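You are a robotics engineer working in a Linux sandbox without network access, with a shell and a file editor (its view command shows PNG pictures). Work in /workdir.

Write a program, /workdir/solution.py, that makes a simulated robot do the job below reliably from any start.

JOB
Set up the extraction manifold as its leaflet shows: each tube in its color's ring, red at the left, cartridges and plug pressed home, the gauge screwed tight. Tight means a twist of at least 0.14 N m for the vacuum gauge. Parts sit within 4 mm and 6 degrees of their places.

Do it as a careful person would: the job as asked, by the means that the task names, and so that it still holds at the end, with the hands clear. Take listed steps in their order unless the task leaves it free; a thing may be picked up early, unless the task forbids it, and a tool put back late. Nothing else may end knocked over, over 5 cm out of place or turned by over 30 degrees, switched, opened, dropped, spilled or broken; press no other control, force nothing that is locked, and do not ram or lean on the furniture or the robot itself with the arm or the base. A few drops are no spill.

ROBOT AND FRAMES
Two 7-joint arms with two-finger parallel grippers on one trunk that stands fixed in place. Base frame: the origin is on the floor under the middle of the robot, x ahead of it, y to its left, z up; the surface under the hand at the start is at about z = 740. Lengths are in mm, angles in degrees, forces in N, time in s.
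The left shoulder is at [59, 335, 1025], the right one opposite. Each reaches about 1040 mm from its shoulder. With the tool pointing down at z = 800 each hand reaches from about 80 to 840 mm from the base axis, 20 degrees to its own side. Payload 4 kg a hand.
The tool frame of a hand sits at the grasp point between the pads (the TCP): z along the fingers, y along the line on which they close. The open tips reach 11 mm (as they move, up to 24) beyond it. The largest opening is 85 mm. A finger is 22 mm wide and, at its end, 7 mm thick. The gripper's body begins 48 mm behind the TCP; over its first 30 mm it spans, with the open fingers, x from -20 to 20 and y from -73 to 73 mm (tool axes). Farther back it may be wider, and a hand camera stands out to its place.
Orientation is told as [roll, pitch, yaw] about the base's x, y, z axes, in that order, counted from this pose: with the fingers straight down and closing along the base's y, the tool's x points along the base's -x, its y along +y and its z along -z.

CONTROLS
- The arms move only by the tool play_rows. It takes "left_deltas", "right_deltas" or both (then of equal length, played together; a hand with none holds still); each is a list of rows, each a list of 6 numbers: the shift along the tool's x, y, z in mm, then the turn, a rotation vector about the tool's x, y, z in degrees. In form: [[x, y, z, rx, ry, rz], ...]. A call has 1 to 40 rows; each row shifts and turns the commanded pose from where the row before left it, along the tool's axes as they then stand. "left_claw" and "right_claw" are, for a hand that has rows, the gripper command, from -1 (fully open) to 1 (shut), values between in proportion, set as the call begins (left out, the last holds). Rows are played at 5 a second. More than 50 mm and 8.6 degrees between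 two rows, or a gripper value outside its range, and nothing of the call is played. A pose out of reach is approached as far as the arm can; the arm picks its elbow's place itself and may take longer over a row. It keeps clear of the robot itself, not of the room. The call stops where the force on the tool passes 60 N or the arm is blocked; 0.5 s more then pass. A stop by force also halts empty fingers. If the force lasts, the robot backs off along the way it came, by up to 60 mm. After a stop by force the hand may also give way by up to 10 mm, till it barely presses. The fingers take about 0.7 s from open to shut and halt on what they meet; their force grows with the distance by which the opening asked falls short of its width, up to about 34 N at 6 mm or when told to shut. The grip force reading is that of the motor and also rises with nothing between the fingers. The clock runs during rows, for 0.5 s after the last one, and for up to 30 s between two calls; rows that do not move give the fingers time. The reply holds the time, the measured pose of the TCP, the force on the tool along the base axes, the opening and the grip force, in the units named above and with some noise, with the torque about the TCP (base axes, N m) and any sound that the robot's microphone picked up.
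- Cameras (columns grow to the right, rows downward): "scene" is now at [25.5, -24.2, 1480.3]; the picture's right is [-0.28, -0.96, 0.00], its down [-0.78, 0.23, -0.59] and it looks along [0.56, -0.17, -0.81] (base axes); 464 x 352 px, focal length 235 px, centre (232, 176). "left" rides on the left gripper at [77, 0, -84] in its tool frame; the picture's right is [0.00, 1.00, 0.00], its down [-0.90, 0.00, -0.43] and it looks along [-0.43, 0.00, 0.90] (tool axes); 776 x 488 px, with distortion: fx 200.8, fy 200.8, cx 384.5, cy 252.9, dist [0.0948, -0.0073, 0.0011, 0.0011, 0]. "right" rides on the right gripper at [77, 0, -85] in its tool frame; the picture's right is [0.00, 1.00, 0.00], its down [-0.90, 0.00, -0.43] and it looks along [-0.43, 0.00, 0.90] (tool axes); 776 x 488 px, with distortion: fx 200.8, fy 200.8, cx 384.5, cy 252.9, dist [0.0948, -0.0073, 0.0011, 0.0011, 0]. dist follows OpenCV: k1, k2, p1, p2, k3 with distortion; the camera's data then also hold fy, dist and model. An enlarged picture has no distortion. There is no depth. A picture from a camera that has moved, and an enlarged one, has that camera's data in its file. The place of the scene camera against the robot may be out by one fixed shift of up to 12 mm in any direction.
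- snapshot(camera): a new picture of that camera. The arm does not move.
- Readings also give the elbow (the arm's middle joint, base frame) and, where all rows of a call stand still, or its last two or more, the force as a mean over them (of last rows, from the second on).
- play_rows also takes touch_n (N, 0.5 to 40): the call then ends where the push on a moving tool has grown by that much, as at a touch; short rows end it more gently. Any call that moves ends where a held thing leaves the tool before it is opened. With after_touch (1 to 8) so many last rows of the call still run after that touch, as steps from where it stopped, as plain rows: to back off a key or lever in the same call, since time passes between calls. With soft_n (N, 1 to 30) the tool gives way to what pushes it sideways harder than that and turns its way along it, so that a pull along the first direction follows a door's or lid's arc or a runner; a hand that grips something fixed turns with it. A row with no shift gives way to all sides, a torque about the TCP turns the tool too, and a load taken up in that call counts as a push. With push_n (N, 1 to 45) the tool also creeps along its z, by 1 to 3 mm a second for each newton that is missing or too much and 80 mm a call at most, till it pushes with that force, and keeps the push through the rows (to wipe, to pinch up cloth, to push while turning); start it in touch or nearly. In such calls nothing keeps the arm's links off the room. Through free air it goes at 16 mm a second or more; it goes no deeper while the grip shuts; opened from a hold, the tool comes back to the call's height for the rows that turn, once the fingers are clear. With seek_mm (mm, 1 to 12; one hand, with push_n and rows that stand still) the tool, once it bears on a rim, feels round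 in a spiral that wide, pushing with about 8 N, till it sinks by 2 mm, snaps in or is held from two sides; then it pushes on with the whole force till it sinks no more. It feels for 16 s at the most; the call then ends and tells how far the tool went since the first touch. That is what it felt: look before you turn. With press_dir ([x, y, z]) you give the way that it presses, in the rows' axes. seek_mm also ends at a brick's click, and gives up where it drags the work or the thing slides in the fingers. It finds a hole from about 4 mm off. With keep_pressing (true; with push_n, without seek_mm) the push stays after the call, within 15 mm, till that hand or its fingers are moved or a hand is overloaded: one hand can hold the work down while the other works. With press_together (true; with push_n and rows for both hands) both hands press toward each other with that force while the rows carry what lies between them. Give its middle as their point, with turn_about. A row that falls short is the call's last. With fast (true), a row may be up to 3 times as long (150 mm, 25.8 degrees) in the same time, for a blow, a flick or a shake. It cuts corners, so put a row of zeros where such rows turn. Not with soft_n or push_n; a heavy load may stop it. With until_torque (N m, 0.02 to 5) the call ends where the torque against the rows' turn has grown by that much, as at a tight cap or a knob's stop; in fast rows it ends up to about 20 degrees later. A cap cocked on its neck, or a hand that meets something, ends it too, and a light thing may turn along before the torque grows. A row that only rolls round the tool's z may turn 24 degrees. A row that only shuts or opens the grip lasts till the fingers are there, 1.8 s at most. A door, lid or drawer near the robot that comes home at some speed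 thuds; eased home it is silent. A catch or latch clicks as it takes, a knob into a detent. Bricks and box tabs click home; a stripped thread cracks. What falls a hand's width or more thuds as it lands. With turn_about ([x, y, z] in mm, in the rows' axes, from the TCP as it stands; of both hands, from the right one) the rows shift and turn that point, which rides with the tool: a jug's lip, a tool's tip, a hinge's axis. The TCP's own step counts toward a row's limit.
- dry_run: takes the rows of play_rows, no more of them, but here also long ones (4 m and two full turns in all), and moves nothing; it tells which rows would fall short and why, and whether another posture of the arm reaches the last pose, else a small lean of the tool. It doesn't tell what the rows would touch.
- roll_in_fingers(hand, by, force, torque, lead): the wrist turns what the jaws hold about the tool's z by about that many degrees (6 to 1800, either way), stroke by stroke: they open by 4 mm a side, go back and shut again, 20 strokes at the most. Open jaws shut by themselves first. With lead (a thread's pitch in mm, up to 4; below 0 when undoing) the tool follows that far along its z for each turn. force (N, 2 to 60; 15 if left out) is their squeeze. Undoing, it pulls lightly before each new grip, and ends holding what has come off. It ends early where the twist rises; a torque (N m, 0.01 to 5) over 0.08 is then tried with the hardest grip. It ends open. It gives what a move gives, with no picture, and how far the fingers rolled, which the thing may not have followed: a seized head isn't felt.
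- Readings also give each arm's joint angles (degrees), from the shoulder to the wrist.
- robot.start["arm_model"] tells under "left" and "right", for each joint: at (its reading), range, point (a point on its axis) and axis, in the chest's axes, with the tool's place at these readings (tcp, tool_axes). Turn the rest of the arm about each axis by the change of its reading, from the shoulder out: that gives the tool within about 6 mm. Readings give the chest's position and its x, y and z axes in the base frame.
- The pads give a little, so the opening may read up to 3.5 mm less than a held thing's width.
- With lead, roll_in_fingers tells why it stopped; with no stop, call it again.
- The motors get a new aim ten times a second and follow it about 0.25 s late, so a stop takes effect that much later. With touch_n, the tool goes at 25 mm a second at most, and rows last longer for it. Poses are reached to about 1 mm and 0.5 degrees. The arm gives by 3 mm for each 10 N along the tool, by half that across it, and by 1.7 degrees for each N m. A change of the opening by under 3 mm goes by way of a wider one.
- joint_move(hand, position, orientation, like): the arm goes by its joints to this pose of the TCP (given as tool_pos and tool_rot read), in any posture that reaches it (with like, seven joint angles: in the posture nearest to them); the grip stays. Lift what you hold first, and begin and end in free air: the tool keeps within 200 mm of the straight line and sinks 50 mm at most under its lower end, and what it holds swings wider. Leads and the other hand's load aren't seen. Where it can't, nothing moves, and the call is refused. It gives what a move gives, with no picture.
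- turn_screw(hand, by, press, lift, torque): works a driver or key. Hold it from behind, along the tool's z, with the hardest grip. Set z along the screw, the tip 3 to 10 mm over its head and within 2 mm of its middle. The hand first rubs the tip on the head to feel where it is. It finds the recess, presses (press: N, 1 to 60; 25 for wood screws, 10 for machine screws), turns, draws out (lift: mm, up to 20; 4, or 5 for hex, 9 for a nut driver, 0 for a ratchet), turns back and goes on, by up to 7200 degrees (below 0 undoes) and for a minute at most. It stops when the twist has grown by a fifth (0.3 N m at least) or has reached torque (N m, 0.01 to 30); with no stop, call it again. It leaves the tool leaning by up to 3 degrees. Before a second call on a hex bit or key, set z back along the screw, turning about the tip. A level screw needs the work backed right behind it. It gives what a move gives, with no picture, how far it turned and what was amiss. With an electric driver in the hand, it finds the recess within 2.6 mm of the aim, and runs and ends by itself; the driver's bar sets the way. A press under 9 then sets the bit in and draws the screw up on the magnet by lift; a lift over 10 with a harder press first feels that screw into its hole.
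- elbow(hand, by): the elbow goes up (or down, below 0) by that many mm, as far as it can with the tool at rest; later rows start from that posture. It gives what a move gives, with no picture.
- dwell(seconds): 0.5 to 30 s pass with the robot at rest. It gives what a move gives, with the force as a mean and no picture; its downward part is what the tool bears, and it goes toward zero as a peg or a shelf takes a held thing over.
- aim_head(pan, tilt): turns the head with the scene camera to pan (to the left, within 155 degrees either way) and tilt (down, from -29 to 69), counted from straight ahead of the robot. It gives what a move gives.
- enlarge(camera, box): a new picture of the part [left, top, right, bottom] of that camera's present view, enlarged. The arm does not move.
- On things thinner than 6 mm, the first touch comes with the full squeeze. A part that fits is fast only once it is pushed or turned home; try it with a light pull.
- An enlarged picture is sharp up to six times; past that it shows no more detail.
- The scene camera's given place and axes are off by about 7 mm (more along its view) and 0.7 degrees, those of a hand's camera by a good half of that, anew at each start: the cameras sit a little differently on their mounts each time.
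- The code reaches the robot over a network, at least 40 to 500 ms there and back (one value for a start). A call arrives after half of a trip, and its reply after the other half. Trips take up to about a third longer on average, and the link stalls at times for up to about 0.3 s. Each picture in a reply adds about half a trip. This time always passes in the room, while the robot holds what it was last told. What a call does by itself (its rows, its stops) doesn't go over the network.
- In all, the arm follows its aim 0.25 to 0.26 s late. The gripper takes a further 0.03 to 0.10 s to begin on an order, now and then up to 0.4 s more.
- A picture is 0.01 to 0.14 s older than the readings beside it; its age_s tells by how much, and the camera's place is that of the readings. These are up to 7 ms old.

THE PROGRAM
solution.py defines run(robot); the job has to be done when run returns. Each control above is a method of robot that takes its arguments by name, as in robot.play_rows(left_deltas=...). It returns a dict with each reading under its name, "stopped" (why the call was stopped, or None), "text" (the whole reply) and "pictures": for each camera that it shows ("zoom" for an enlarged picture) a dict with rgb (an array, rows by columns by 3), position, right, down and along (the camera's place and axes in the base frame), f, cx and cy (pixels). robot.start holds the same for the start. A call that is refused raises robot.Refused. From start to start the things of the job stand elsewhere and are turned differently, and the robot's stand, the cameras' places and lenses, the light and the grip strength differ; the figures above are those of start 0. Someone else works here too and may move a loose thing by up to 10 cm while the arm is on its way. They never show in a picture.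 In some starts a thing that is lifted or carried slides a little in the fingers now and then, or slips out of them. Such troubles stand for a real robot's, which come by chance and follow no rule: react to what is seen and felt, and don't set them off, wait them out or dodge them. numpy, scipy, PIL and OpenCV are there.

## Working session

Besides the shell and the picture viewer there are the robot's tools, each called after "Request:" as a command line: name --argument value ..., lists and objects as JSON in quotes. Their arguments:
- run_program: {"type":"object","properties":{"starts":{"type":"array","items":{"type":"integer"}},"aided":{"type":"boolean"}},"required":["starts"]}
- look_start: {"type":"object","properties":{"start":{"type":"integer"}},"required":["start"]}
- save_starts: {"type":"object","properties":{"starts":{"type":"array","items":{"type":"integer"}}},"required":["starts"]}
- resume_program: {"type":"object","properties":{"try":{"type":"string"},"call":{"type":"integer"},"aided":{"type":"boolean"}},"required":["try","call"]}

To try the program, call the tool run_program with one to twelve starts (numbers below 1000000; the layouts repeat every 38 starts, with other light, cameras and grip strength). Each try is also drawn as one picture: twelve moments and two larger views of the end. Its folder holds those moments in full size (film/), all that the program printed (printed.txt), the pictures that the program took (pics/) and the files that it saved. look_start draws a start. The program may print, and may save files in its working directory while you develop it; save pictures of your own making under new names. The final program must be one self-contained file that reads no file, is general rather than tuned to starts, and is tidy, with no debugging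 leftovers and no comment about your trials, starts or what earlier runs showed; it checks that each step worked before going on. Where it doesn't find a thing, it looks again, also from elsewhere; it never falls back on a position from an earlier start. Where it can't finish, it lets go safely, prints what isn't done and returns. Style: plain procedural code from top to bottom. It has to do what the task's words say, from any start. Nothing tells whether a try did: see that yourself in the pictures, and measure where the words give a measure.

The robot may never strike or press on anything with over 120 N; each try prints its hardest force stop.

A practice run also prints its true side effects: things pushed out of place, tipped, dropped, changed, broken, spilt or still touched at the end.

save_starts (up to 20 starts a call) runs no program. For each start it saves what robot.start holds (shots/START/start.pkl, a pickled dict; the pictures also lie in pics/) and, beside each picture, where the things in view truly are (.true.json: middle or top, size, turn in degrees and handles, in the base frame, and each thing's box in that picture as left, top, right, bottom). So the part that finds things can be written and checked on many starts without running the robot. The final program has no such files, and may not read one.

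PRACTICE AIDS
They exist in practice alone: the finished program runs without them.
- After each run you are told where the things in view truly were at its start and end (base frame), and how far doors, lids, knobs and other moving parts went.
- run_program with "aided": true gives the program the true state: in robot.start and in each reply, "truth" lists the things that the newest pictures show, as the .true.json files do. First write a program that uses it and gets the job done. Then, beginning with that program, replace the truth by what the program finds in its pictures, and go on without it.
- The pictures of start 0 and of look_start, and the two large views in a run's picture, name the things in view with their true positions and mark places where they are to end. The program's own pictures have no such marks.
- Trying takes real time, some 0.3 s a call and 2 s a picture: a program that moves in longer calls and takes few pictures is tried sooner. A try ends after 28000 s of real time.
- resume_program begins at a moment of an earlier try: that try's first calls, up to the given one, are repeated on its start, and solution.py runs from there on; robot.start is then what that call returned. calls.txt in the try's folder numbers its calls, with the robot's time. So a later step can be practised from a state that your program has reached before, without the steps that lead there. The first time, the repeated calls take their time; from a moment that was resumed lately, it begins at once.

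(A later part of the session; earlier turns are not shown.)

Request:
run_program --starts '[38,50,53,44,39,40,42,43,46,47,49,52]' --aided true

```text
start 38: the program ran to its end; ended at 1089 s after 509 calls; force stops 0; side effects: none; picture: runs/023_start38/film.png
truly, at the start (base frame, mm): glass manifold tank middle [553.0, -139.0, 788.0], turned -84.0 degrees; tube rack middle [501.0, -419.0, 780.0], turned -116.0 degrees; manifold lid middle [685.0, -145.0, 767.0], turned -85.0 degrees; red collection tube middle [613.0, 111.0, 782.0], turned -95.0 degrees; yellow collection tube middle [525.0, 119.0, 782.0], turned -95.0 degrees; green collection tube middle [656.0, 107.0, 782.0], turned -95.0 degrees; blue collection tube middle [569.0, 115.0, 782.0], turned -95.0 degrees; extraction cartridge middle [379.0, -71.0, 749.0], turned -80.0 degrees; extraction cartridge middle [567.0, 68.0, 782.0], turned -95.0 degrees; extraction cartridge middle [611.0, 65.0, 782.0], turned -95.0 degrees; extraction cartridge middle [701.0, -8.0, 749.0], turned 111.0 degrees; vacuum gauge middle [706.0, 103.0, 770.0], turned -95.0 degrees; manifold leaflet middle [856.0, -156.0, 873.0], turned -88.0 degrees; parts holder middle [614.0, 87.0, 756.0], turned -95.0 degrees
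truly, at the end (base frame, mm): glass manifold tank middle [553.0, -139.0, 788.0], turned -83.0 degrees; tube rack middle [551.0, -112.0, 794.0], turned -83.0 degrees; manifold lid middle [550.0, -113.0, 844.0], turned -83.0 degrees; red collection tube middle [544.0, -55.0, 795.0], turned -89.0 degrees; yellow collection tube middle [548.0, -93.0, 795.0], turned -134.0 degrees; green collection tube middle [553.0, -131.0, 795.0], turned -133.0 degrees; blue collection tube middle [558.0, -169.0, 795.0], turned -89.0 degrees; extraction cartridge middle [544.0, -56.0, 899.0], turned -9.0 degrees; extraction cartridge middle [557.0, -169.0, 899.0], turned -144.0 degrees; extraction cartridge middle [548.0, -94.0, 899.0], turned -124.0 degrees; extraction cartridge middle [552.0, -132.0, 899.0], turned 57.0 degrees; vacuum gauge middle [540.0, -248.0, 800.0], turned -25.0 degrees; vent plug middle [591.0, -242.0, 796.0], turned -23.0 degrees; cover nut middle [575.0, -672.0, 847.0], turned -90.0 degrees; pump head cover middle [575.0, -730.0, 838.0], turned -90.0 degrees; blue t-shirt middle [468.0, 608.0, 784.0], its own corners (two of the hem, then the upper outer ends) [[562.0, 616.0, 744.0], [457.0, 588.0, 742.0], [548.0, 736.0, 752.0], [537.0, 548.0, 741.0]], the middle of its top edge [357.0, 640.0, 744.0], 12% lying open
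Trying again: the plug has moved.
The manifold is set up; the gauge is tight at 0.19 N m.

start 50: the program ran to its end; ended at 1439 s after 525 calls; force stops 0; side effects: none; picture: runs/023_start50/film.png
truly, at the start (base frame, mm): glass manifold tank middle [502.0, -195.0, 788.0], turned 133.0 degrees; tube rack middle [716.0, -192.0, 780.0], turned -70.0 degrees; manifold lid middle [674.0, 273.0, 767.0], turned 5.0 degrees; red collection tube middle [655.0, 148.0, 782.0], turned -90.0 degrees; yellow collection tube middle [567.0, 148.0, 782.0], turned -90.0 degrees; green collection tube middle [699.0, 148.0, 782.0], turned -90.0 degrees; blue collection tube middle [611.0, 148.0, 782.0], turned -90.0 degrees; extraction cartridge middle [549.0, 62.0, 749.0], turned 100.0 degrees; extraction cartridge middle [613.0, 101.0, 782.0], turned -90.0 degrees; extraction cartridge middle [610.0, -36.0, 749.0], turned 96.0 degrees; extraction cartridge middle [701.0, 102.0, 782.0], turned -90.0 degrees; vacuum gauge middle [823.0, 189.0, 758.0], turned 166.0 degrees; vent plug middle [786.0, 113.0, 754.0], turned 176.0 degrees; parts holder middle [659.0, 124.0, 756.0], turned -90.0 degrees; cover nut middle [625.0, -622.0, 847.0], turned -90.0 degrees
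truly, at the end (base frame, mm): glass manifold tank middle [496.0, -197.0, 788.0], turned 136.0 degrees; tube rack middle [517.0, -218.0, 794.0], turned 137.0 degrees; manifold lid middle [533.0, -60.0, 776.0], turned 164.0 degrees; red collection tube middle [559.0, -258.0, 795.0], turned -133.0 degrees; yellow collection tube middle [530.0, -232.0, 795.0], turned -163.0 degrees; green collection tube middle [503.0, -206.0, 795.0], turned -163.0 degrees; blue collection tube middle [475.0, -180.0, 795.0], turned -44.0 degrees; extraction cartridge middle [566.0, -12.0, 760.0], turned 161.0 degrees; extraction cartridge middle [493.0, 6.0, 760.0], turned 179.0 degrees; extraction cartridge middle [529.0, -4.0, 760.0], turned 158.0 degrees; extraction cartridge middle [602.0, -24.0, 760.0], turned -151.0 degrees; vacuum gauge middle [823.0, 189.0, 758.0], turned 166.0 degrees; vent plug middle [786.0, 113.0, 754.0], turned 176.0 degrees; parts holder middle [659.0, 124.0, 756.0], turned -90.0 degrees; manifold leaflet middle [894.0, -130.0, 873.0], turned -88.0 degrees
Trying again: the cartridge 1 does not go in.
Trying again: something is in the way of the cartridge 1.
Trying again: the lid is not in sight.
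Trying again: the lid is not in sight.
Trying again: the lid is not in sight.
Trying again: the lid is not in sight.
Trying again: the lid is not in sight.
Trying again: the lid is not in sight.
Trying again: the lid is not in sight.
Trying again: the lid is not in sight.
Trying again: the lid is not in sight.
Trying again: the lid is not in sight.
Trying again: the lid is not in sight.
Trying again: the lid is not in sight.
Not done: the lid in its place, the cartridge 1 in its place, the cartridge 2 in its place, the cartridge 3 in its place, the cartridge 4 in its place, the plug in its place, the gauge in its place, the gauge screwed tight.

start 53: the program ran to its end; ended at 1179 s after 462 calls; force stops 0; side effects: none; picture: runs/023_start53/film.png
truly, at the start (base frame, mm): glass manifold tank middle [571.0, -68.0, 788.0], turned -87.0 degrees; tube rack middle [611.0, -336.0, 780.0], turned -11.0 degrees; manifold lid middle [722.0, -12.0, 767.0], turned 87.0 degrees; red collection tube middle [655.0, 198.0, 782.0], turned -90.0 degrees; yellow collection tube middle [567.0, 198.0, 782.0], turned -90.0 degrees; green collection tube middle [699.0, 198.0, 782.0], turned -90.0 degrees; blue collection tube middle [611.0, 198.0, 782.0], turned -90.0 degrees; extraction cartridge middle [406.0, 103.0, 749.0], turned -27.0 degrees; extraction cartridge middle [613.0, 152.0, 782.0], turned -90.0 degrees; extraction cartridge middle [657.0, 152.0, 782.0], turned -90.0 degrees; extraction cartridge middle [707.0, 101.0, 768.0], turned -24.0 degrees; vacuum gauge middle [751.0, 244.0, 758.0], turned -76.0 degrees; vent plug middle [754.0, 122.0, 754.0], turned -78.0 degrees; parts holder middle [659.0, 174.0, 756.0], turned -90.0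 degrees
truly, at the end (base frame, mm): glass manifold tank middle [571.0, -68.0, 788.0], turned -87.0 degrees; tube rack middle [571.0, -44.0, 794.0], turned -87.0 degrees; manifold lid middle [569.0, -42.0, 844.0], turned 93.0 degrees; red collection tube middle [568.0, 12.0, 795.0], turned -87.0 degrees; yellow collection tube middle [569.0, -26.0, 795.0], turned -149.0 degrees; green collection tube middle [572.0, -64.0, 795.0], turned -58.0 degrees; blue collection tube middle [573.0, -101.0, 795.0], turned -71.0 degrees; extraction cartridge middle [570.0, -61.0, 900.0], turned 3.0 degrees; extraction cartridge middle [572.0, -99.0, 900.0], turned -134.0 degrees; extraction cartridge middle [568.0, -23.0, 899.0], turned -132.0 degrees; extraction cartridge middle [567.0, 15.0, 899.0], turned -29.0 degrees; vacuum gauge middle [550.0, -176.0, 800.0], turned -39.0 degrees; vent plug middle [602.0, -174.0, 796.0], turned -61.0 degrees; cover nut middle [625.0, -572.0, 847.0], turned -90.0 degrees; pump head cover middle [625.0, -630.0, 838.0], turned -90.0 degrees; cover nut middle [625.0, -688.0, 847.0], turned -90.0 degrees
Trying again: the blue tube does not go in.
Trying again: the cartridge 4 has slid in the fingers.
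The manifold is set up; the gauge is tight at 0.19 N m.

start 44: the program ran to its end; ended at 1005 s after 438 calls; force stops 0; side effects: none; picture: runs/023_start44/film.png
truly, at the start (base frame, mm): glass manifold tank middle [575.0, -123.0, 788.0], turned -71.0 degrees; tube rack middle [621.0, -372.0, 780.0], turned 49.0 degrees; manifold lid middle [737.0, -123.0, 767.0], turned -85.0 degrees; red collection tube middle [655.0, 148.0, 782.0], turned -90.0 degrees; yellow collection tube middle [567.0, 148.0, 782.0], turned -90.0 degrees; green collection tube middle [699.0, 148.0, 782.0], turned -90.0 degrees; blue collection tube middle [611.0, 148.0, 782.0], turned -90.0 degrees; extraction cartridge middle [426.0, -1.0, 749.0], turned -83.0 degrees; extraction cartridge middle [633.0, 133.0, 753.0], turned 1.0 degrees; extraction cartridge middle [716.0, 25.0, 749.0], turned -100.0 degrees; extraction cartridge middle [701.0, 102.0, 782.0], turned -90.0 degrees; vacuum gauge middle [748.0, 204.0, 758.0], turned -172.0 degrees; parts holder middle [659.0, 124.0, 756.0], turned -90.0 degrees
truly, at the end (base frame, mm): glass manifold tank middle [574.0, -124.0, 788.0], turned -71.0 degrees; tube rack middle [564.0, -97.0, 794.0], turned -71.0 degrees; manifold lid middle [565.0, -98.0, 844.0], turned -71.0 degrees; red collection tube middle [546.0, -44.0, 795.0], turned -161.0 degrees; yellow collection tube middle [558.0, -80.0, 795.0], turned -133.0 degrees; green collection tube middle [571.0, -116.0, 795.0], turned -117.0 degrees; blue collection tube middle [583.0, -152.0, 795.0], turned -71.0 degrees; extraction cartridge middle [547.0, -44.0, 899.0], turned -10.0 degrees; extraction cartridge middle [559.0, -80.0,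 899.0], turned 168.0 degrees; extraction cartridge middle [571.0, -116.0, 899.0], turned 55.0 degrees; extraction cartridge middle [583.0, -152.0, 899.0], turned -107.0 degrees; vacuum gauge middle [584.0, -233.0, 800.0], turned -126.0 degrees; vent plug middle [633.0, -217.0, 796.0], turned -7.0 degrees; cover nut middle [625.0, -622.0, 847.0], turned -90.0 degrees; pump head cover middle [625.0, -680.0, 838.0], turned -90.0 degrees; rotor spider middle [619.0, -680.0, 833.0], turned -90.0 degrees
Trying again: the rack has slid in the fingers.
The manifold is set up; the gauge is tight at 0.19 N m.

start 39: the program ran to its end; ended at 1204 s after 495 calls; force stops 0; side effects: none; picture: runs/023_start39/film.png
truly, at the start (base frame, mm): glass manifold tank middle [574.0, -142.0, 788.0], turned -58.0 degrees; tube rack middle [560.0, -423.0, 780.0], turned -34.0 degrees; manifold lid middle [736.0, -61.0, 767.0], turned 91.0 degrees; red collection tube middle [648.0, 155.0, 782.0], turned -90.0 degrees; yellow collection tube middle [560.0, 154.0, 782.0], turned -90.0 degrees; green collection tube middle [692.0, 155.0, 782.0], turned -90.0 degrees; blue collection tube middle [604.0, 154.0, 782.0], turned -90.0 degrees; extraction cartridge middle [375.0, 27.0, 749.0], turned -117.0 degrees; extraction cartridge middle [594.0, 27.0, 749.0], turned 89.0 degrees; extraction cartridge middle [650.0, 109.0, 782.0], turned -90.0 degrees; extraction cartridge middle [694.0, 109.0, 782.0], turned -90.0 degrees; vacuum gauge middle [730.0, 232.0, 758.0], turned -122.0 degrees; vent plug middle [742.0, 106.0, 765.0], turned -90.0 degrees; parts holder middle [652.0, 131.0, 756.0], turned -90.0 degrees
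truly, at the end (base frame, mm): glass manifold tank middle [574.0, -143.0, 788.0], turned -58.0 degrees; tube rack middle [560.0, -119.0, 794.0], turned -58.0 degrees; manifold lid middle [560.0, -121.0, 844.0], turned 122.0 degrees; red collection tube middle [530.0, -72.0, 795.0], turned -42.0 degrees; yellow collection tube middle [550.0, -103.0, 795.0], turned -91.0 degrees; green collection tube middle [571.0, -136.0, 795.0], turned -42.0 degrees; blue collection tube middle [590.0, -169.0, 795.0], turned -163.0 degrees; extraction cartridge middle [570.0, -137.0, 899.0], turned 108.0 degrees; extraction cartridge middle [529.0, -72.0, 899.0], turned -17.0 degrees; extraction cartridge middle [550.0, -105.0, 899.0], turned -76.0 degrees; extraction cartridge middle [590.0, -169.0, 899.0], turned -70.0 degrees; vacuum gauge middle [609.0, -247.0, 800.0], turned -39.0 degrees; vent plug middle [653.0, -219.0, 796.0], turned -71.0 degrees; cover nut middle [625.0, -622.0, 847.0], turned -90.0 degrees; pump head cover middle [625.0, -680.0, 838.0], turned -90.0 degrees; rotor spider middle [619.0, -680.0, 833.0], turned -90.0 degrees
Trying again: the fingers did not get hold of the gauge.
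The manifold is set up; the gauge is tight at 0.21 N m.

start 40: the program ran to its end; ended at 1607 s after 699 calls; force stops 0; side effects: none; picture: runs/023_start40/film.png
truly, at the start (base frame, mm): glass manifold tank middle [385.0, -120.0, 788.0], turned 41.0 degrees; tube rack middle [625.0, -387.0, 780.0], turned -52.0 degrees; manifold lid middle [638.0, -195.0, 767.0], turned -163.0 degrees; red collection tube middle [605.0, 98.0, 782.0], turned -90.0 degrees; yellow collection tube middle [517.0, 98.0, 782.0], turned -90.0 degrees; green collection tube middle [649.0, 98.0, 782.0], turned -90.0 degrees; blue collection tube middle [561.0, 98.0, 782.0], turned -90.0 degrees; extraction cartridge middle [438.0, 85.0, 749.0], turned -3.0 degrees; extraction cartridge middle [563.0, 51.0, 782.0], turned -90.0 degrees; extraction cartridge middle [607.0, 52.0, 782.0], turned -90.0 degrees; extraction cartridge middle [651.0, 52.0, 782.0], turned -90.0 degrees; vacuum gauge middle [742.0, 188.0, 758.0], turned -137.0 degrees; vent plug middle [743.0, 39.0, 754.0], turned 78.0 degrees; parts holder middle [609.0, 74.0, 756.0], turned -90.0 degrees; manifold leaflet middle [865.0, -178.0, 873.0], turned -90.0 degrees
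truly, at the end (base frame, mm): glass manifold tank middle [385.0, -120.0, 788.0], turned 41.0 degrees; tube rack middle [367.0, -138.0, 794.0], turned 41.0 degrees; manifold lid middle [592.0, -164.0, 767.0], turned 120.0 degrees; red collection tube middle [324.0, -177.0, 795.0], turned 163.0 degrees; yellow collection tube middle [352.0, -151.0, 795.0], turned -78.0 degrees; green collection tube middle [382.0, -126.0, 795.0], turned -3.0 degrees; blue collection tube middle [410.0, -100.0, 795.0], turned -167.0 degrees; extraction cartridge middle [564.0, -116.0, 823.0], turned 89.0 degrees; extraction cartridge middle [383.0, 36.0, 749.0], turned 61.0 degrees; extraction cartridge middle [583.0, -149.0, 826.0], turned -165.0 degrees; extraction cartridge middle [362.0, 48.0, 763.0], turned 58.0 degrees; vacuum gauge middle [483.0, -69.0, 800.0], turned 159.0 degrees; vent plug middle [448.0, -30.0, 796.0], turned 164.0 degrees; parts holder middle [609.0, 74.0, 756.0], turned -90.0 degrees
Trying again: the lid is not where it was.
Trying again: the lid is not in sight.
Trying again: the lid is not in sight.
Trying again: the lid is not in sight.
Trying again: the lid is not in sight.
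Trying again: the lid is not in sight.
Trying again: the lid is not in sight.
Trying again: the lid is not in sight.
Trying again: the lid is not in sight.
Trying again: the lid is not in sight.
Trying again: the lid is not in sight.
Trying again: the lid is not in sight.
Trying again: the lid is not in sight.
Not done: the lid in its place, the cartridge 1 in its place, the cartridge 2 in its place, the cartridge 3 in its place, the cartridge 4 in its place.

start 42: the program ran to its end; ended at 1084 s after 488 calls; force stops 0; side effects: none; picture: runs/023_start42/film.png
truly, at the start (base frame, mm): glass manifold tank middle [539.0, -93.0, 788.0], turned -86.0 degrees; tube rack middle [405.0, -329.0, 780.0], turned -86.0 degrees; manifold lid middle [658.0, -72.0, 767.0], turned -85.0 degrees; red collection tube middle [622.0, 165.0, 782.0], turned -75.0 degrees; yellow collection tube middle [537.0, 141.0, 782.0], turned -75.0 degrees; green collection tube middle [665.0, 177.0, 782.0], turned -75.0 degrees; blue collection tube middle [580.0, 153.0, 782.0], turned -75.0 degrees; extraction cartridge middle [403.0, -6.0, 749.0], turned -138.0 degrees; extraction cartridge middle [594.0, 109.0, 782.0], turned -75.0 degrees; extraction cartridge middle [637.0, 121.0, 782.0], turned -75.0 degrees; extraction cartridge middle [679.0, 132.0, 782.0], turned -75.0 degrees; vacuum gauge middle [713.0, 190.0, 770.0], turned -75.0 degrees; vent plug middle [737.0, 118.0, 755.0], turned -174.0 degrees; parts holder middle [632.0, 143.0, 756.0], turned -75.0 degrees
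truly, at the end (base frame, mm): glass manifold tank middle [539.0, -94.0, 788.0], turned -86.0 degrees; tube rack middle [536.0, -67.0, 794.0], turned -86.0 degrees; manifold lid middle [537.0, -66.0, 844.0], turned -86.0 degrees; red collection tube middle [533.0, -10.0, 795.0], turned -57.0 degrees; yellow collection tube middle [535.0, -48.0, 795.0], turned -58.0 degrees; green collection tube middle [537.0, -86.0, 795.0], turned -132.0 degrees; blue collection tube middle [540.0, -123.0, 795.0], turned -86.0 degrees; extraction cartridge middle [538.0, -85.0, 899.0], turned -175.0 degrees; extraction cartridge middle [541.0, -123.0, 899.0], turned -70.0 degrees; extraction cartridge middle [533.0, -10.0, 899.0], turned -65.0 degrees; extraction cartridge middle [535.0, -47.0, 899.0], turned -105.0 degrees; vacuum gauge middle [521.0, -202.0, 800.0], turned -50.0 degrees; vent plug middle [573.0, -198.0, 796.0], turned -124.0 degrees; cover nut middle [575.0, -622.0, 847.0], turned -90.0 degrees; pump head cover middle [575.0, -680.0, 838.0], turned -90.0 degrees; rotor spider middle [569.0, -680.0, 833.0], turned -90.0 degrees
Trying again: the rack is not where it was.
Trying again: the cartridge 3 has slid in the fingers.
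Trying again: the cartridge 4 may not sit in its place.
The manifold is set up; the gauge is tight at 0.20 N m.

start 43: the program ran to its end; ended at 1058 s after 492 calls; force stops 0; side effects: none; picture: runs/023_start43/film.png
truly, at the start (base frame, mm): glass manifold tank middle [518.0, -129.0, 788.0], turned 93.0 degrees; tube rack middle [514.0, -392.0, 780.0], turned 125.0 degrees; manifold lid middle [656.0, -156.0, 767.0], turned -76.0 degrees; red collection tube middle [605.0, 148.0, 782.0], turned -90.0 degrees; yellow collection tube middle [517.0, 148.0, 782.0], turned -90.0 degrees; green collection tube middle [649.0, 148.0, 782.0], turned -90.0 degrees; blue collection tube middle [561.0, 148.0, 782.0], turned -90.0 degrees; extraction cartridge middle [403.0, 73.0, 749.0], turned 110.0 degrees; extraction cartridge middle [563.0, 102.0, 782.0], turned -90.0 degrees; extraction cartridge middle [607.0, 102.0, 782.0], turned -90.0 degrees; extraction cartridge middle [674.0, 50.0, 749.0], turned -82.0 degrees; vacuum gauge middle [701.0, 222.0, 758.0], turned 52.0 degrees; vent plug middle [730.0, 86.0, 749.0], turned -107.0 degrees; parts holder middle [609.0, 124.0, 756.0], turned -90.0 degrees
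truly, at the end (base frame, mm): glass manifold tank middle [519.0, -129.0, 788.0], turned 93.0 degrees; tube rack middle [521.0, -157.0, 794.0], turned 93.0 degrees; manifold lid middle [520.0, -156.0, 844.0], turned -86.0 degrees; red collection tube middle [525.0, -214.0, 795.0], turned -87.0 degrees; yellow collection tube middle [521.0, -176.0, 795.0], turned -131.0 degrees; green collection tube middle [520.0, -139.0, 795.0], turned -26.0 degrees; blue collection tube middle [518.0, -100.0, 795.0], turned -87.0 degrees; extraction cartridge middle [518.0, -137.0, 899.0], turned 3.0 degrees; extraction cartridge middle [521.0, -175.0, 899.0], turned -97.0 degrees; extraction cartridge middle [516.0, -99.0, 899.0], turned -81.0 degrees; extraction cartridge middle [523.0, -213.0, 899.0], turned -175.0 degrees; vacuum gauge middle [538.0, -21.0, 800.0], turned 43.0 degrees; vent plug middle [487.0, -24.0, 796.0], turned 105.0 degrees; cover nut middle [575.0, -622.0, 847.0], turned -90.0 degrees; pump head cover middle [575.0, -680.0, 838.0], turned -90.0 degrees; rotor spider middle [569.0, -680.0, 833.0], turned -90.0 degrees
Trying again: the cartridge 4 may not sit in its place.
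The manifold is set up; the gauge is tight at 0.24 N m.

start 46: the program ran to its end; ended at 1057 s after 453 calls; force stops 0; side effects: none; picture: runs/023_start46/film.png
truly, at the start (base frame, mm): glass manifold tank middle [489.0, -116.0, 788.0], turned -177.0 degrees; tube rack middle [614.0, -319.0, 780.0], turned 95.0 degrees; manifold lid middle [745.0, -108.0, 767.0], turned -90.0 degrees; red collection tube middle [655.0, 148.0, 782.0], turned -90.0 degrees; yellow collection tube middle [567.0, 148.0, 782.0], turned -90.0 degrees; green collection tube middle [699.0, 148.0, 782.0], turned -90.0 degrees; blue collection tube middle [611.0, 148.0, 782.0], turned -90.0 degrees; extraction cartridge middle [431.0, 46.0, 749.0], turned 31.0 degrees; extraction cartridge middle [587.0, 40.0, 749.0], turned 120.0 degrees; extraction cartridge middle [657.0, 102.0, 782.0], turned -90.0 degrees; extraction cartridge middle [682.0, 57.0, 749.0], turned 50.0 degrees; vacuum gauge middle [766.0, 204.0, 758.0], turned 32.0 degrees; vent plug middle [767.0, 79.0, 753.0], turned -36.0 degrees; parts holder middle [659.0, 124.0, 756.0], turned -90.0 degrees; manifold leaflet middle [910.0, -152.0, 873.0], turned -94.0 degrees
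truly, at the end (base frame, mm): glass manifold tank middle [489.0, -115.0, 788.0], turned -178.0 degrees; tube rack middle [513.0, -115.0, 794.0], turned -178.0 degrees; manifold lid middle [515.0, -115.0, 844.0], turned 2.0 degrees; red collection tube middle [569.0, -112.0, 795.0], turned -103.0 degrees; yellow collection tube middle [532.0, -114.0, 795.0], turned -132.0 degrees; green collection tube middle [494.0, -115.0, 795.0], turned -148.0 degrees; blue collection tube middle [457.0, -117.0, 795.0], turned -121.0 degrees; extraction cartridge middle [458.0, -118.0, 899.0], turned -167.0 degrees; extraction cartridge middle [496.0, -116.0, 899.0], turned -162.0 degrees; extraction cartridge middle [572.0, -113.0, 899.0], turned -85.0 degrees; extraction cartridge middle [534.0, -115.0, 899.0], turned -175.0 degrees; vacuum gauge middle [381.0, -94.0, 800.0], turned -36.0 degrees; vent plug middle [383.0, -146.0, 796.0], turned 47.0 degrees; cover nut middle [625.0, -622.0, 847.0], turned -90.0 degrees; pump head cover middle [625.0, -680.0, 838.0], turned -90.0 degrees; rotor spider middle [619.0, -680.0, 833.0], turned -90.0 degrees
The manifold is set up; the gauge is tight at 0.22 N m.

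start 47: the program ran to its end; ended at 1052 s after 441 calls; force stops 0; side effects: none; picture: runs/023_start47/film.png
truly, at the start (base frame, mm): glass manifold tank middle [450.0, -165.0, 788.0], turned 0.0 degrees; tube rack middle [479.0, -395.0, 780.0], turned 135.0 degrees; manifold lid middle [670.0, -190.0, 767.0], turned 96.0 degrees; red collection tube middle [605.0, 98.0, 782.0], turned -90.0 degrees; yellow collection tube middle [517.0, 98.0, 782.0], turned -90.0 degrees; green collection tube middle [649.0, 98.0, 782.0], turned -90.0 degrees; blue collection tube middle [561.0, 98.0, 782.0], turned -90.0 degrees; extraction cartridge middle [402.0, 13.0, 749.0], turned 0.0 degrees; extraction cartridge middle [470.0, -33.0, 749.0], turned 29.0 degrees; extraction cartridge middle [552.0, -45.0, 749.0], turned 65.0 degrees; extraction cartridge middle [670.0, -12.0, 749.0], turned 158.0 degrees; vacuum gauge middle [707.0, 161.0, 758.0], turned -10.0 degrees; vent plug middle [735.0, 34.0, 754.0], turned -3.0 degrees; parts holder middle [609.0, 74.0, 756.0], turned -90.0 degrees
truly, at the end (base frame, mm): glass manifold tank middle [450.0, -165.0, 788.0], turned 0.0 degrees; tube rack middle [424.0, -168.0, 794.0], turned 0.0 degrees; manifold lid middle [422.0, -166.0, 844.0], turned -180.0 degrees; red collection tube middle [368.0, -168.0, 795.0], turned 89.0 degrees; yellow collection tube middle [405.0, -169.0, 795.0], turned -135.0 degrees; green collection tube middle [443.0, -168.0, 795.0], turned -45.0 degrees; blue collection tube middle [482.0, -168.0, 795.0], turned -30.0 degrees; extraction cartridge middle [479.0, -166.0, 899.0], turned 177.0 degrees; extraction cartridge middle [403.0, -166.0, 899.0],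 turned -154.0 degrees; extraction cartridge middle [365.0, -167.0, 899.0], turned -160.0 degrees; extraction cartridge middle [441.0, -166.0, 899.0], turned -166.0 degrees; vacuum gauge middle [557.0, -191.0, 800.0], turned 76.0 degrees; vent plug middle [557.0, -139.0, 796.0], turned -123.0 degrees; cover nut middle [575.0, -672.0, 847.0], turned -90.0 degrees; pump head cover middle [575.0, -730.0, 838.0], turned -90.0 degrees; blue t-shirt middle [468.0, 608.0, 784.0], its own corners (two of the hem, then the upper outer ends) [[562.0, 616.0, 744.0], [457.0, 588.0, 742.0], [548.0, 736.0, 752.0], [537.0, 548.0, 741.0]], the middle of its top edge [357.0, 640.0, 744.0], 12% lying open
Trying again: the rack is not where it was.
The manifold is set up; the gauge is tight at 0.19 N m.

start 49: the program ran to its end; ended at 1023 s after 480 calls; force stops 0; side effects: none; picture: runs/023_start49/film.png
truly, at the start (base frame, mm): glass manifold tank middle [526.0, -124.0, 788.0], turned -91.0 degrees; tube rack middle [501.0, -350.0, 780.0], turned -34.0 degrees; manifold lid middle [673.0, -173.0, 767.0], turned -81.0 degrees; red collection tube middle [605.0, 98.0, 782.0], turned -90.0 degrees; yellow collection tube middle [517.0, 98.0, 782.0], turned -90.0 degrees; green collection tube middle [649.0, 98.0, 782.0], turned -90.0 degrees; blue collection tube middle [561.0, 98.0, 782.0], turned -90.0 degrees; extraction cartridge middle [377.0, -80.0, 749.0], turned 148.0 degrees; extraction cartridge middle [563.0, 52.0, 782.0], turned -90.0 degrees; extraction cartridge middle [643.0, -12.0, 749.0], turned 74.0 degrees; extraction cartridge middle [651.0, 52.0, 782.0], turned -90.0 degrees; vacuum gauge middle [669.0, 164.0, 758.0],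 turned -116.0 degrees; vent plug middle [725.0, 16.0, 748.0], turned 18.0 degrees; parts holder middle [609.0, 74.0, 756.0], turned -90.0 degrees; manifold leaflet middle [858.0, -230.0, 873.0], turned -87.0 degrees
truly, at the end (base frame, mm): glass manifold tank middle [526.0, -124.0, 788.0], turned -91.0 degrees; tube rack middle [527.0, -98.0, 794.0], turned -91.0 degrees; manifold lid middle [526.0, -97.0, 844.0], turned -91.0 degrees; red collection tube middle [528.0, -41.0, 795.0], turned 179.0 degrees; yellow collection tube middle [528.0, -79.0, 795.0], turned -120.0 degrees; green collection tube middle [527.0, -117.0, 795.0], turned -31.0 degrees; blue collection tube middle [526.0, -154.0, 795.0], turned -91.0 degrees; extraction cartridge middle [527.0, -78.0, 899.0], turned 117.0 degrees; extraction cartridge middle [525.0, -154.0, 900.0], turned -128.0 degrees; extraction cartridge middle [526.0, -116.0, 899.0], turned 179.0 degrees; extraction cartridge middle [527.0, -40.0, 899.0], turned -74.0 degrees; vacuum gauge middle [498.0, -230.0, 800.0], turned -80.0 degrees; vent plug middle [550.0, -231.0, 796.0], turned 133.0 degrees; cover nut middle [575.0, -672.0, 847.0], turned -90.0 degrees; pump head cover middle [575.0, -730.0, 838.0], turned -90.0 degrees; blue t-shirt middle [468.0, 608.0, 784.0], its own corners (two of the hem, then the upper outer ends) [[562.0, 616.0, 744.0], [457.0, 588.0, 742.0], [548.0, 736.0, 752.0], [537.0, 548.0, 741.0]], the middle of its top edge [357.0, 640.0, 744.0], 12% lying open
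Trying again: the cartridge 3 may not sit in its place.
Trying again: the fingers did not get hold of the plug.
The manifold is set up; the gauge is tight at 0.23 N m.

start 52: the program ran to its end; ended at 974 s after 427 calls; force stops 0; side effects: none; picture: runs/023_start52/film.png
truly, at the start (base frame, mm): glass manifold tank middle [551.0, -109.0, 788.0], turned -99.0 degrees; tube rack middle [707.0, -341.0, 780.0], turned 157.0 degrees; manifold lid middle [710.0, -112.0, 767.0], turned -101.0 degrees; red collection tube middle [684.0, 144.0, 782.0], turned -95.0 degrees; yellow collection tube middle [596.0, 151.0, 782.0], turned -95.0 degrees; green collection tube middle [728.0, 140.0, 782.0], turned -95.0 degrees; blue collection tube middle [640.0, 147.0, 782.0], turned -95.0 degrees; extraction cartridge middle [442.0, 104.0, 749.0], turned 179.0 degrees; extraction cartridge middle [639.0, 101.0, 782.0], turned -95.0 degrees; extraction cartridge middle [683.0, 98.0, 782.0], turned -95.0 degrees; extraction cartridge middle [726.0, 94.0, 782.0], turned -95.0 degrees; vacuum gauge middle [804.0, 173.0, 758.0], turned 95.0 degrees; vent plug middle [731.0, 39.0, 754.0], turned 143.0 degrees; parts holder middle [686.0, 120.0, 756.0], turned -95.0 degrees; blue t-shirt middle [518.0, 657.0, 784.0], its own corners (two of the hem, then the upper outer ends) [[612.0, 666.0, 744.0], [508.0, 638.0, 742.0], [599.0, 786.0, 752.0], [587.0, 597.0, 741.0]], the middle of its top edge [407.0, 690.0, 744.0], 12% lying open
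truly, at the end (base frame, mm): glass manifold tank middle [551.0, -109.0, 788.0], turned -99.0 degrees; tube rack middle [555.0, -83.0, 794.0], turned -99.0 degrees; manifold lid middle [555.0, -82.0, 844.0], turned -99.0 degrees; red collection tube middle [563.0, -27.0, 795.0], turned -74.0 degrees; yellow collection tube middle [557.0, -64.0, 795.0], turned -149.0 degrees; green collection tube middle [552.0, -102.0, 795.0], turned -118.0 degrees; blue collection tube middle [545.0, -140.0, 795.0], turned -104.0 degrees; extraction cartridge middle [558.0, -64.0, 899.0], turned -8.0 degrees; extraction cartridge middle [546.0, -139.0, 899.0], turned -109.0 degrees; extraction cartridge middle [564.0, -26.0, 899.0], turned -76.0 degrees; extraction cartridge middle [552.0, -101.0, 899.0], turned -71.0 degrees; vacuum gauge middle [508.0, -211.0, 800.0], turned -174.0 degrees; cover nut middle [625.0, -622.0, 847.0], turned -90.0 degrees; pump head cover middle [625.0, -680.0, 838.0], turned -90.0 degrees; rotor spider middle [619.0, -680.0, 833.0], turned -90.0 degrees; cover nut middle [625.0, -738.0, 847.0], turned -90.0 degrees
The manifold is set up; the gauge is tight at 0.22 N m.
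```

```bash
cd /workdir; ls; wc -l src/*.py; ls runs | tail -20
```

```text
data
dev
pics
runs
shots
solution.py
src
src_018
src_020
src_022
src_old
start0
truth.txt
  101 src/10_head.py
  259 src/20_models.py
  442 src/30_vision.py
   81 src/40_arm.py
  303 src/50_plan.py
  191 src/60_move.py
  399 src/70_job.py
 1776 total
022_start48
022_start50
022_start51
022_start53
022_start55
022_start64
022_start67
022_start68
023_start38
023_start39
023_start40
023_start42
023_start43
023_start44
023_start46
023_start47
023_start49
023_start50
023_start52
023_start53
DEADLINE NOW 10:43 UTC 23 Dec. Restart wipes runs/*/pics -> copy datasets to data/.
Commanded pose persists between calls (track it; stiction +-0.8 mm). Vertical tool reach: ~700 mm horizontal from shoulder (57,+-334) -> tilted grips needed. joint_move may be Refused.
Exp (dev/xlib.py, x1, x2; start 7): rack by post (tip 22 below post top) works, 1.1 N, seats at z=14. tube bottom seats z=18. lid origin seats z=77 (1.9 N), port top 131.
cartridge: flange grip works, first contact 2 mm in port, 'heard: snap' at ~10 N, seated bottom z=120.5; flange slides at ~17 N with 20 N grip.
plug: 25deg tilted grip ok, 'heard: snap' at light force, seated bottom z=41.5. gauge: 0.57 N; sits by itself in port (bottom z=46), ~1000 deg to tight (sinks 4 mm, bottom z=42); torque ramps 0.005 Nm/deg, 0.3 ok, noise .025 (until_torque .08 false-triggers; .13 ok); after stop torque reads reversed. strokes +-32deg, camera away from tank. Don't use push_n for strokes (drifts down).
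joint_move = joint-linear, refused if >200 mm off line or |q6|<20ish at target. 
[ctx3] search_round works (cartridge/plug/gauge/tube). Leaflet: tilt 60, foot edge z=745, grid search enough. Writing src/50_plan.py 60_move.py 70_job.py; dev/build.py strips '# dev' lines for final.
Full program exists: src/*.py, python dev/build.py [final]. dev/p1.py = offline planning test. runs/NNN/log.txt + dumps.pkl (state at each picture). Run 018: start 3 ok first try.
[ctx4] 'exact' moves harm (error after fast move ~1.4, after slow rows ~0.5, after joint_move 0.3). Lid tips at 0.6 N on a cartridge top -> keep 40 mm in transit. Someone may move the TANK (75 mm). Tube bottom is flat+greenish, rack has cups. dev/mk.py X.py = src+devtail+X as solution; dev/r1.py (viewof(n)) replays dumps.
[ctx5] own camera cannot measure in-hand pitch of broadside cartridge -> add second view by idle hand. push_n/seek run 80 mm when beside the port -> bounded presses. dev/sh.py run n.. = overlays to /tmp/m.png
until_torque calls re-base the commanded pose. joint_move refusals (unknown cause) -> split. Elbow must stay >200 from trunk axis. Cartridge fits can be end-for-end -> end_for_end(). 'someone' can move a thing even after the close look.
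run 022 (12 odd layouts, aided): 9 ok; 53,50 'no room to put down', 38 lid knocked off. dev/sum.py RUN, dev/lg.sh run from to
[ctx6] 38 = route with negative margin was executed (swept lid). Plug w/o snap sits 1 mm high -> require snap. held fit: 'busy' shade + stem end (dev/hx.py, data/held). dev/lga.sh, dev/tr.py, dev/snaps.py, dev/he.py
```

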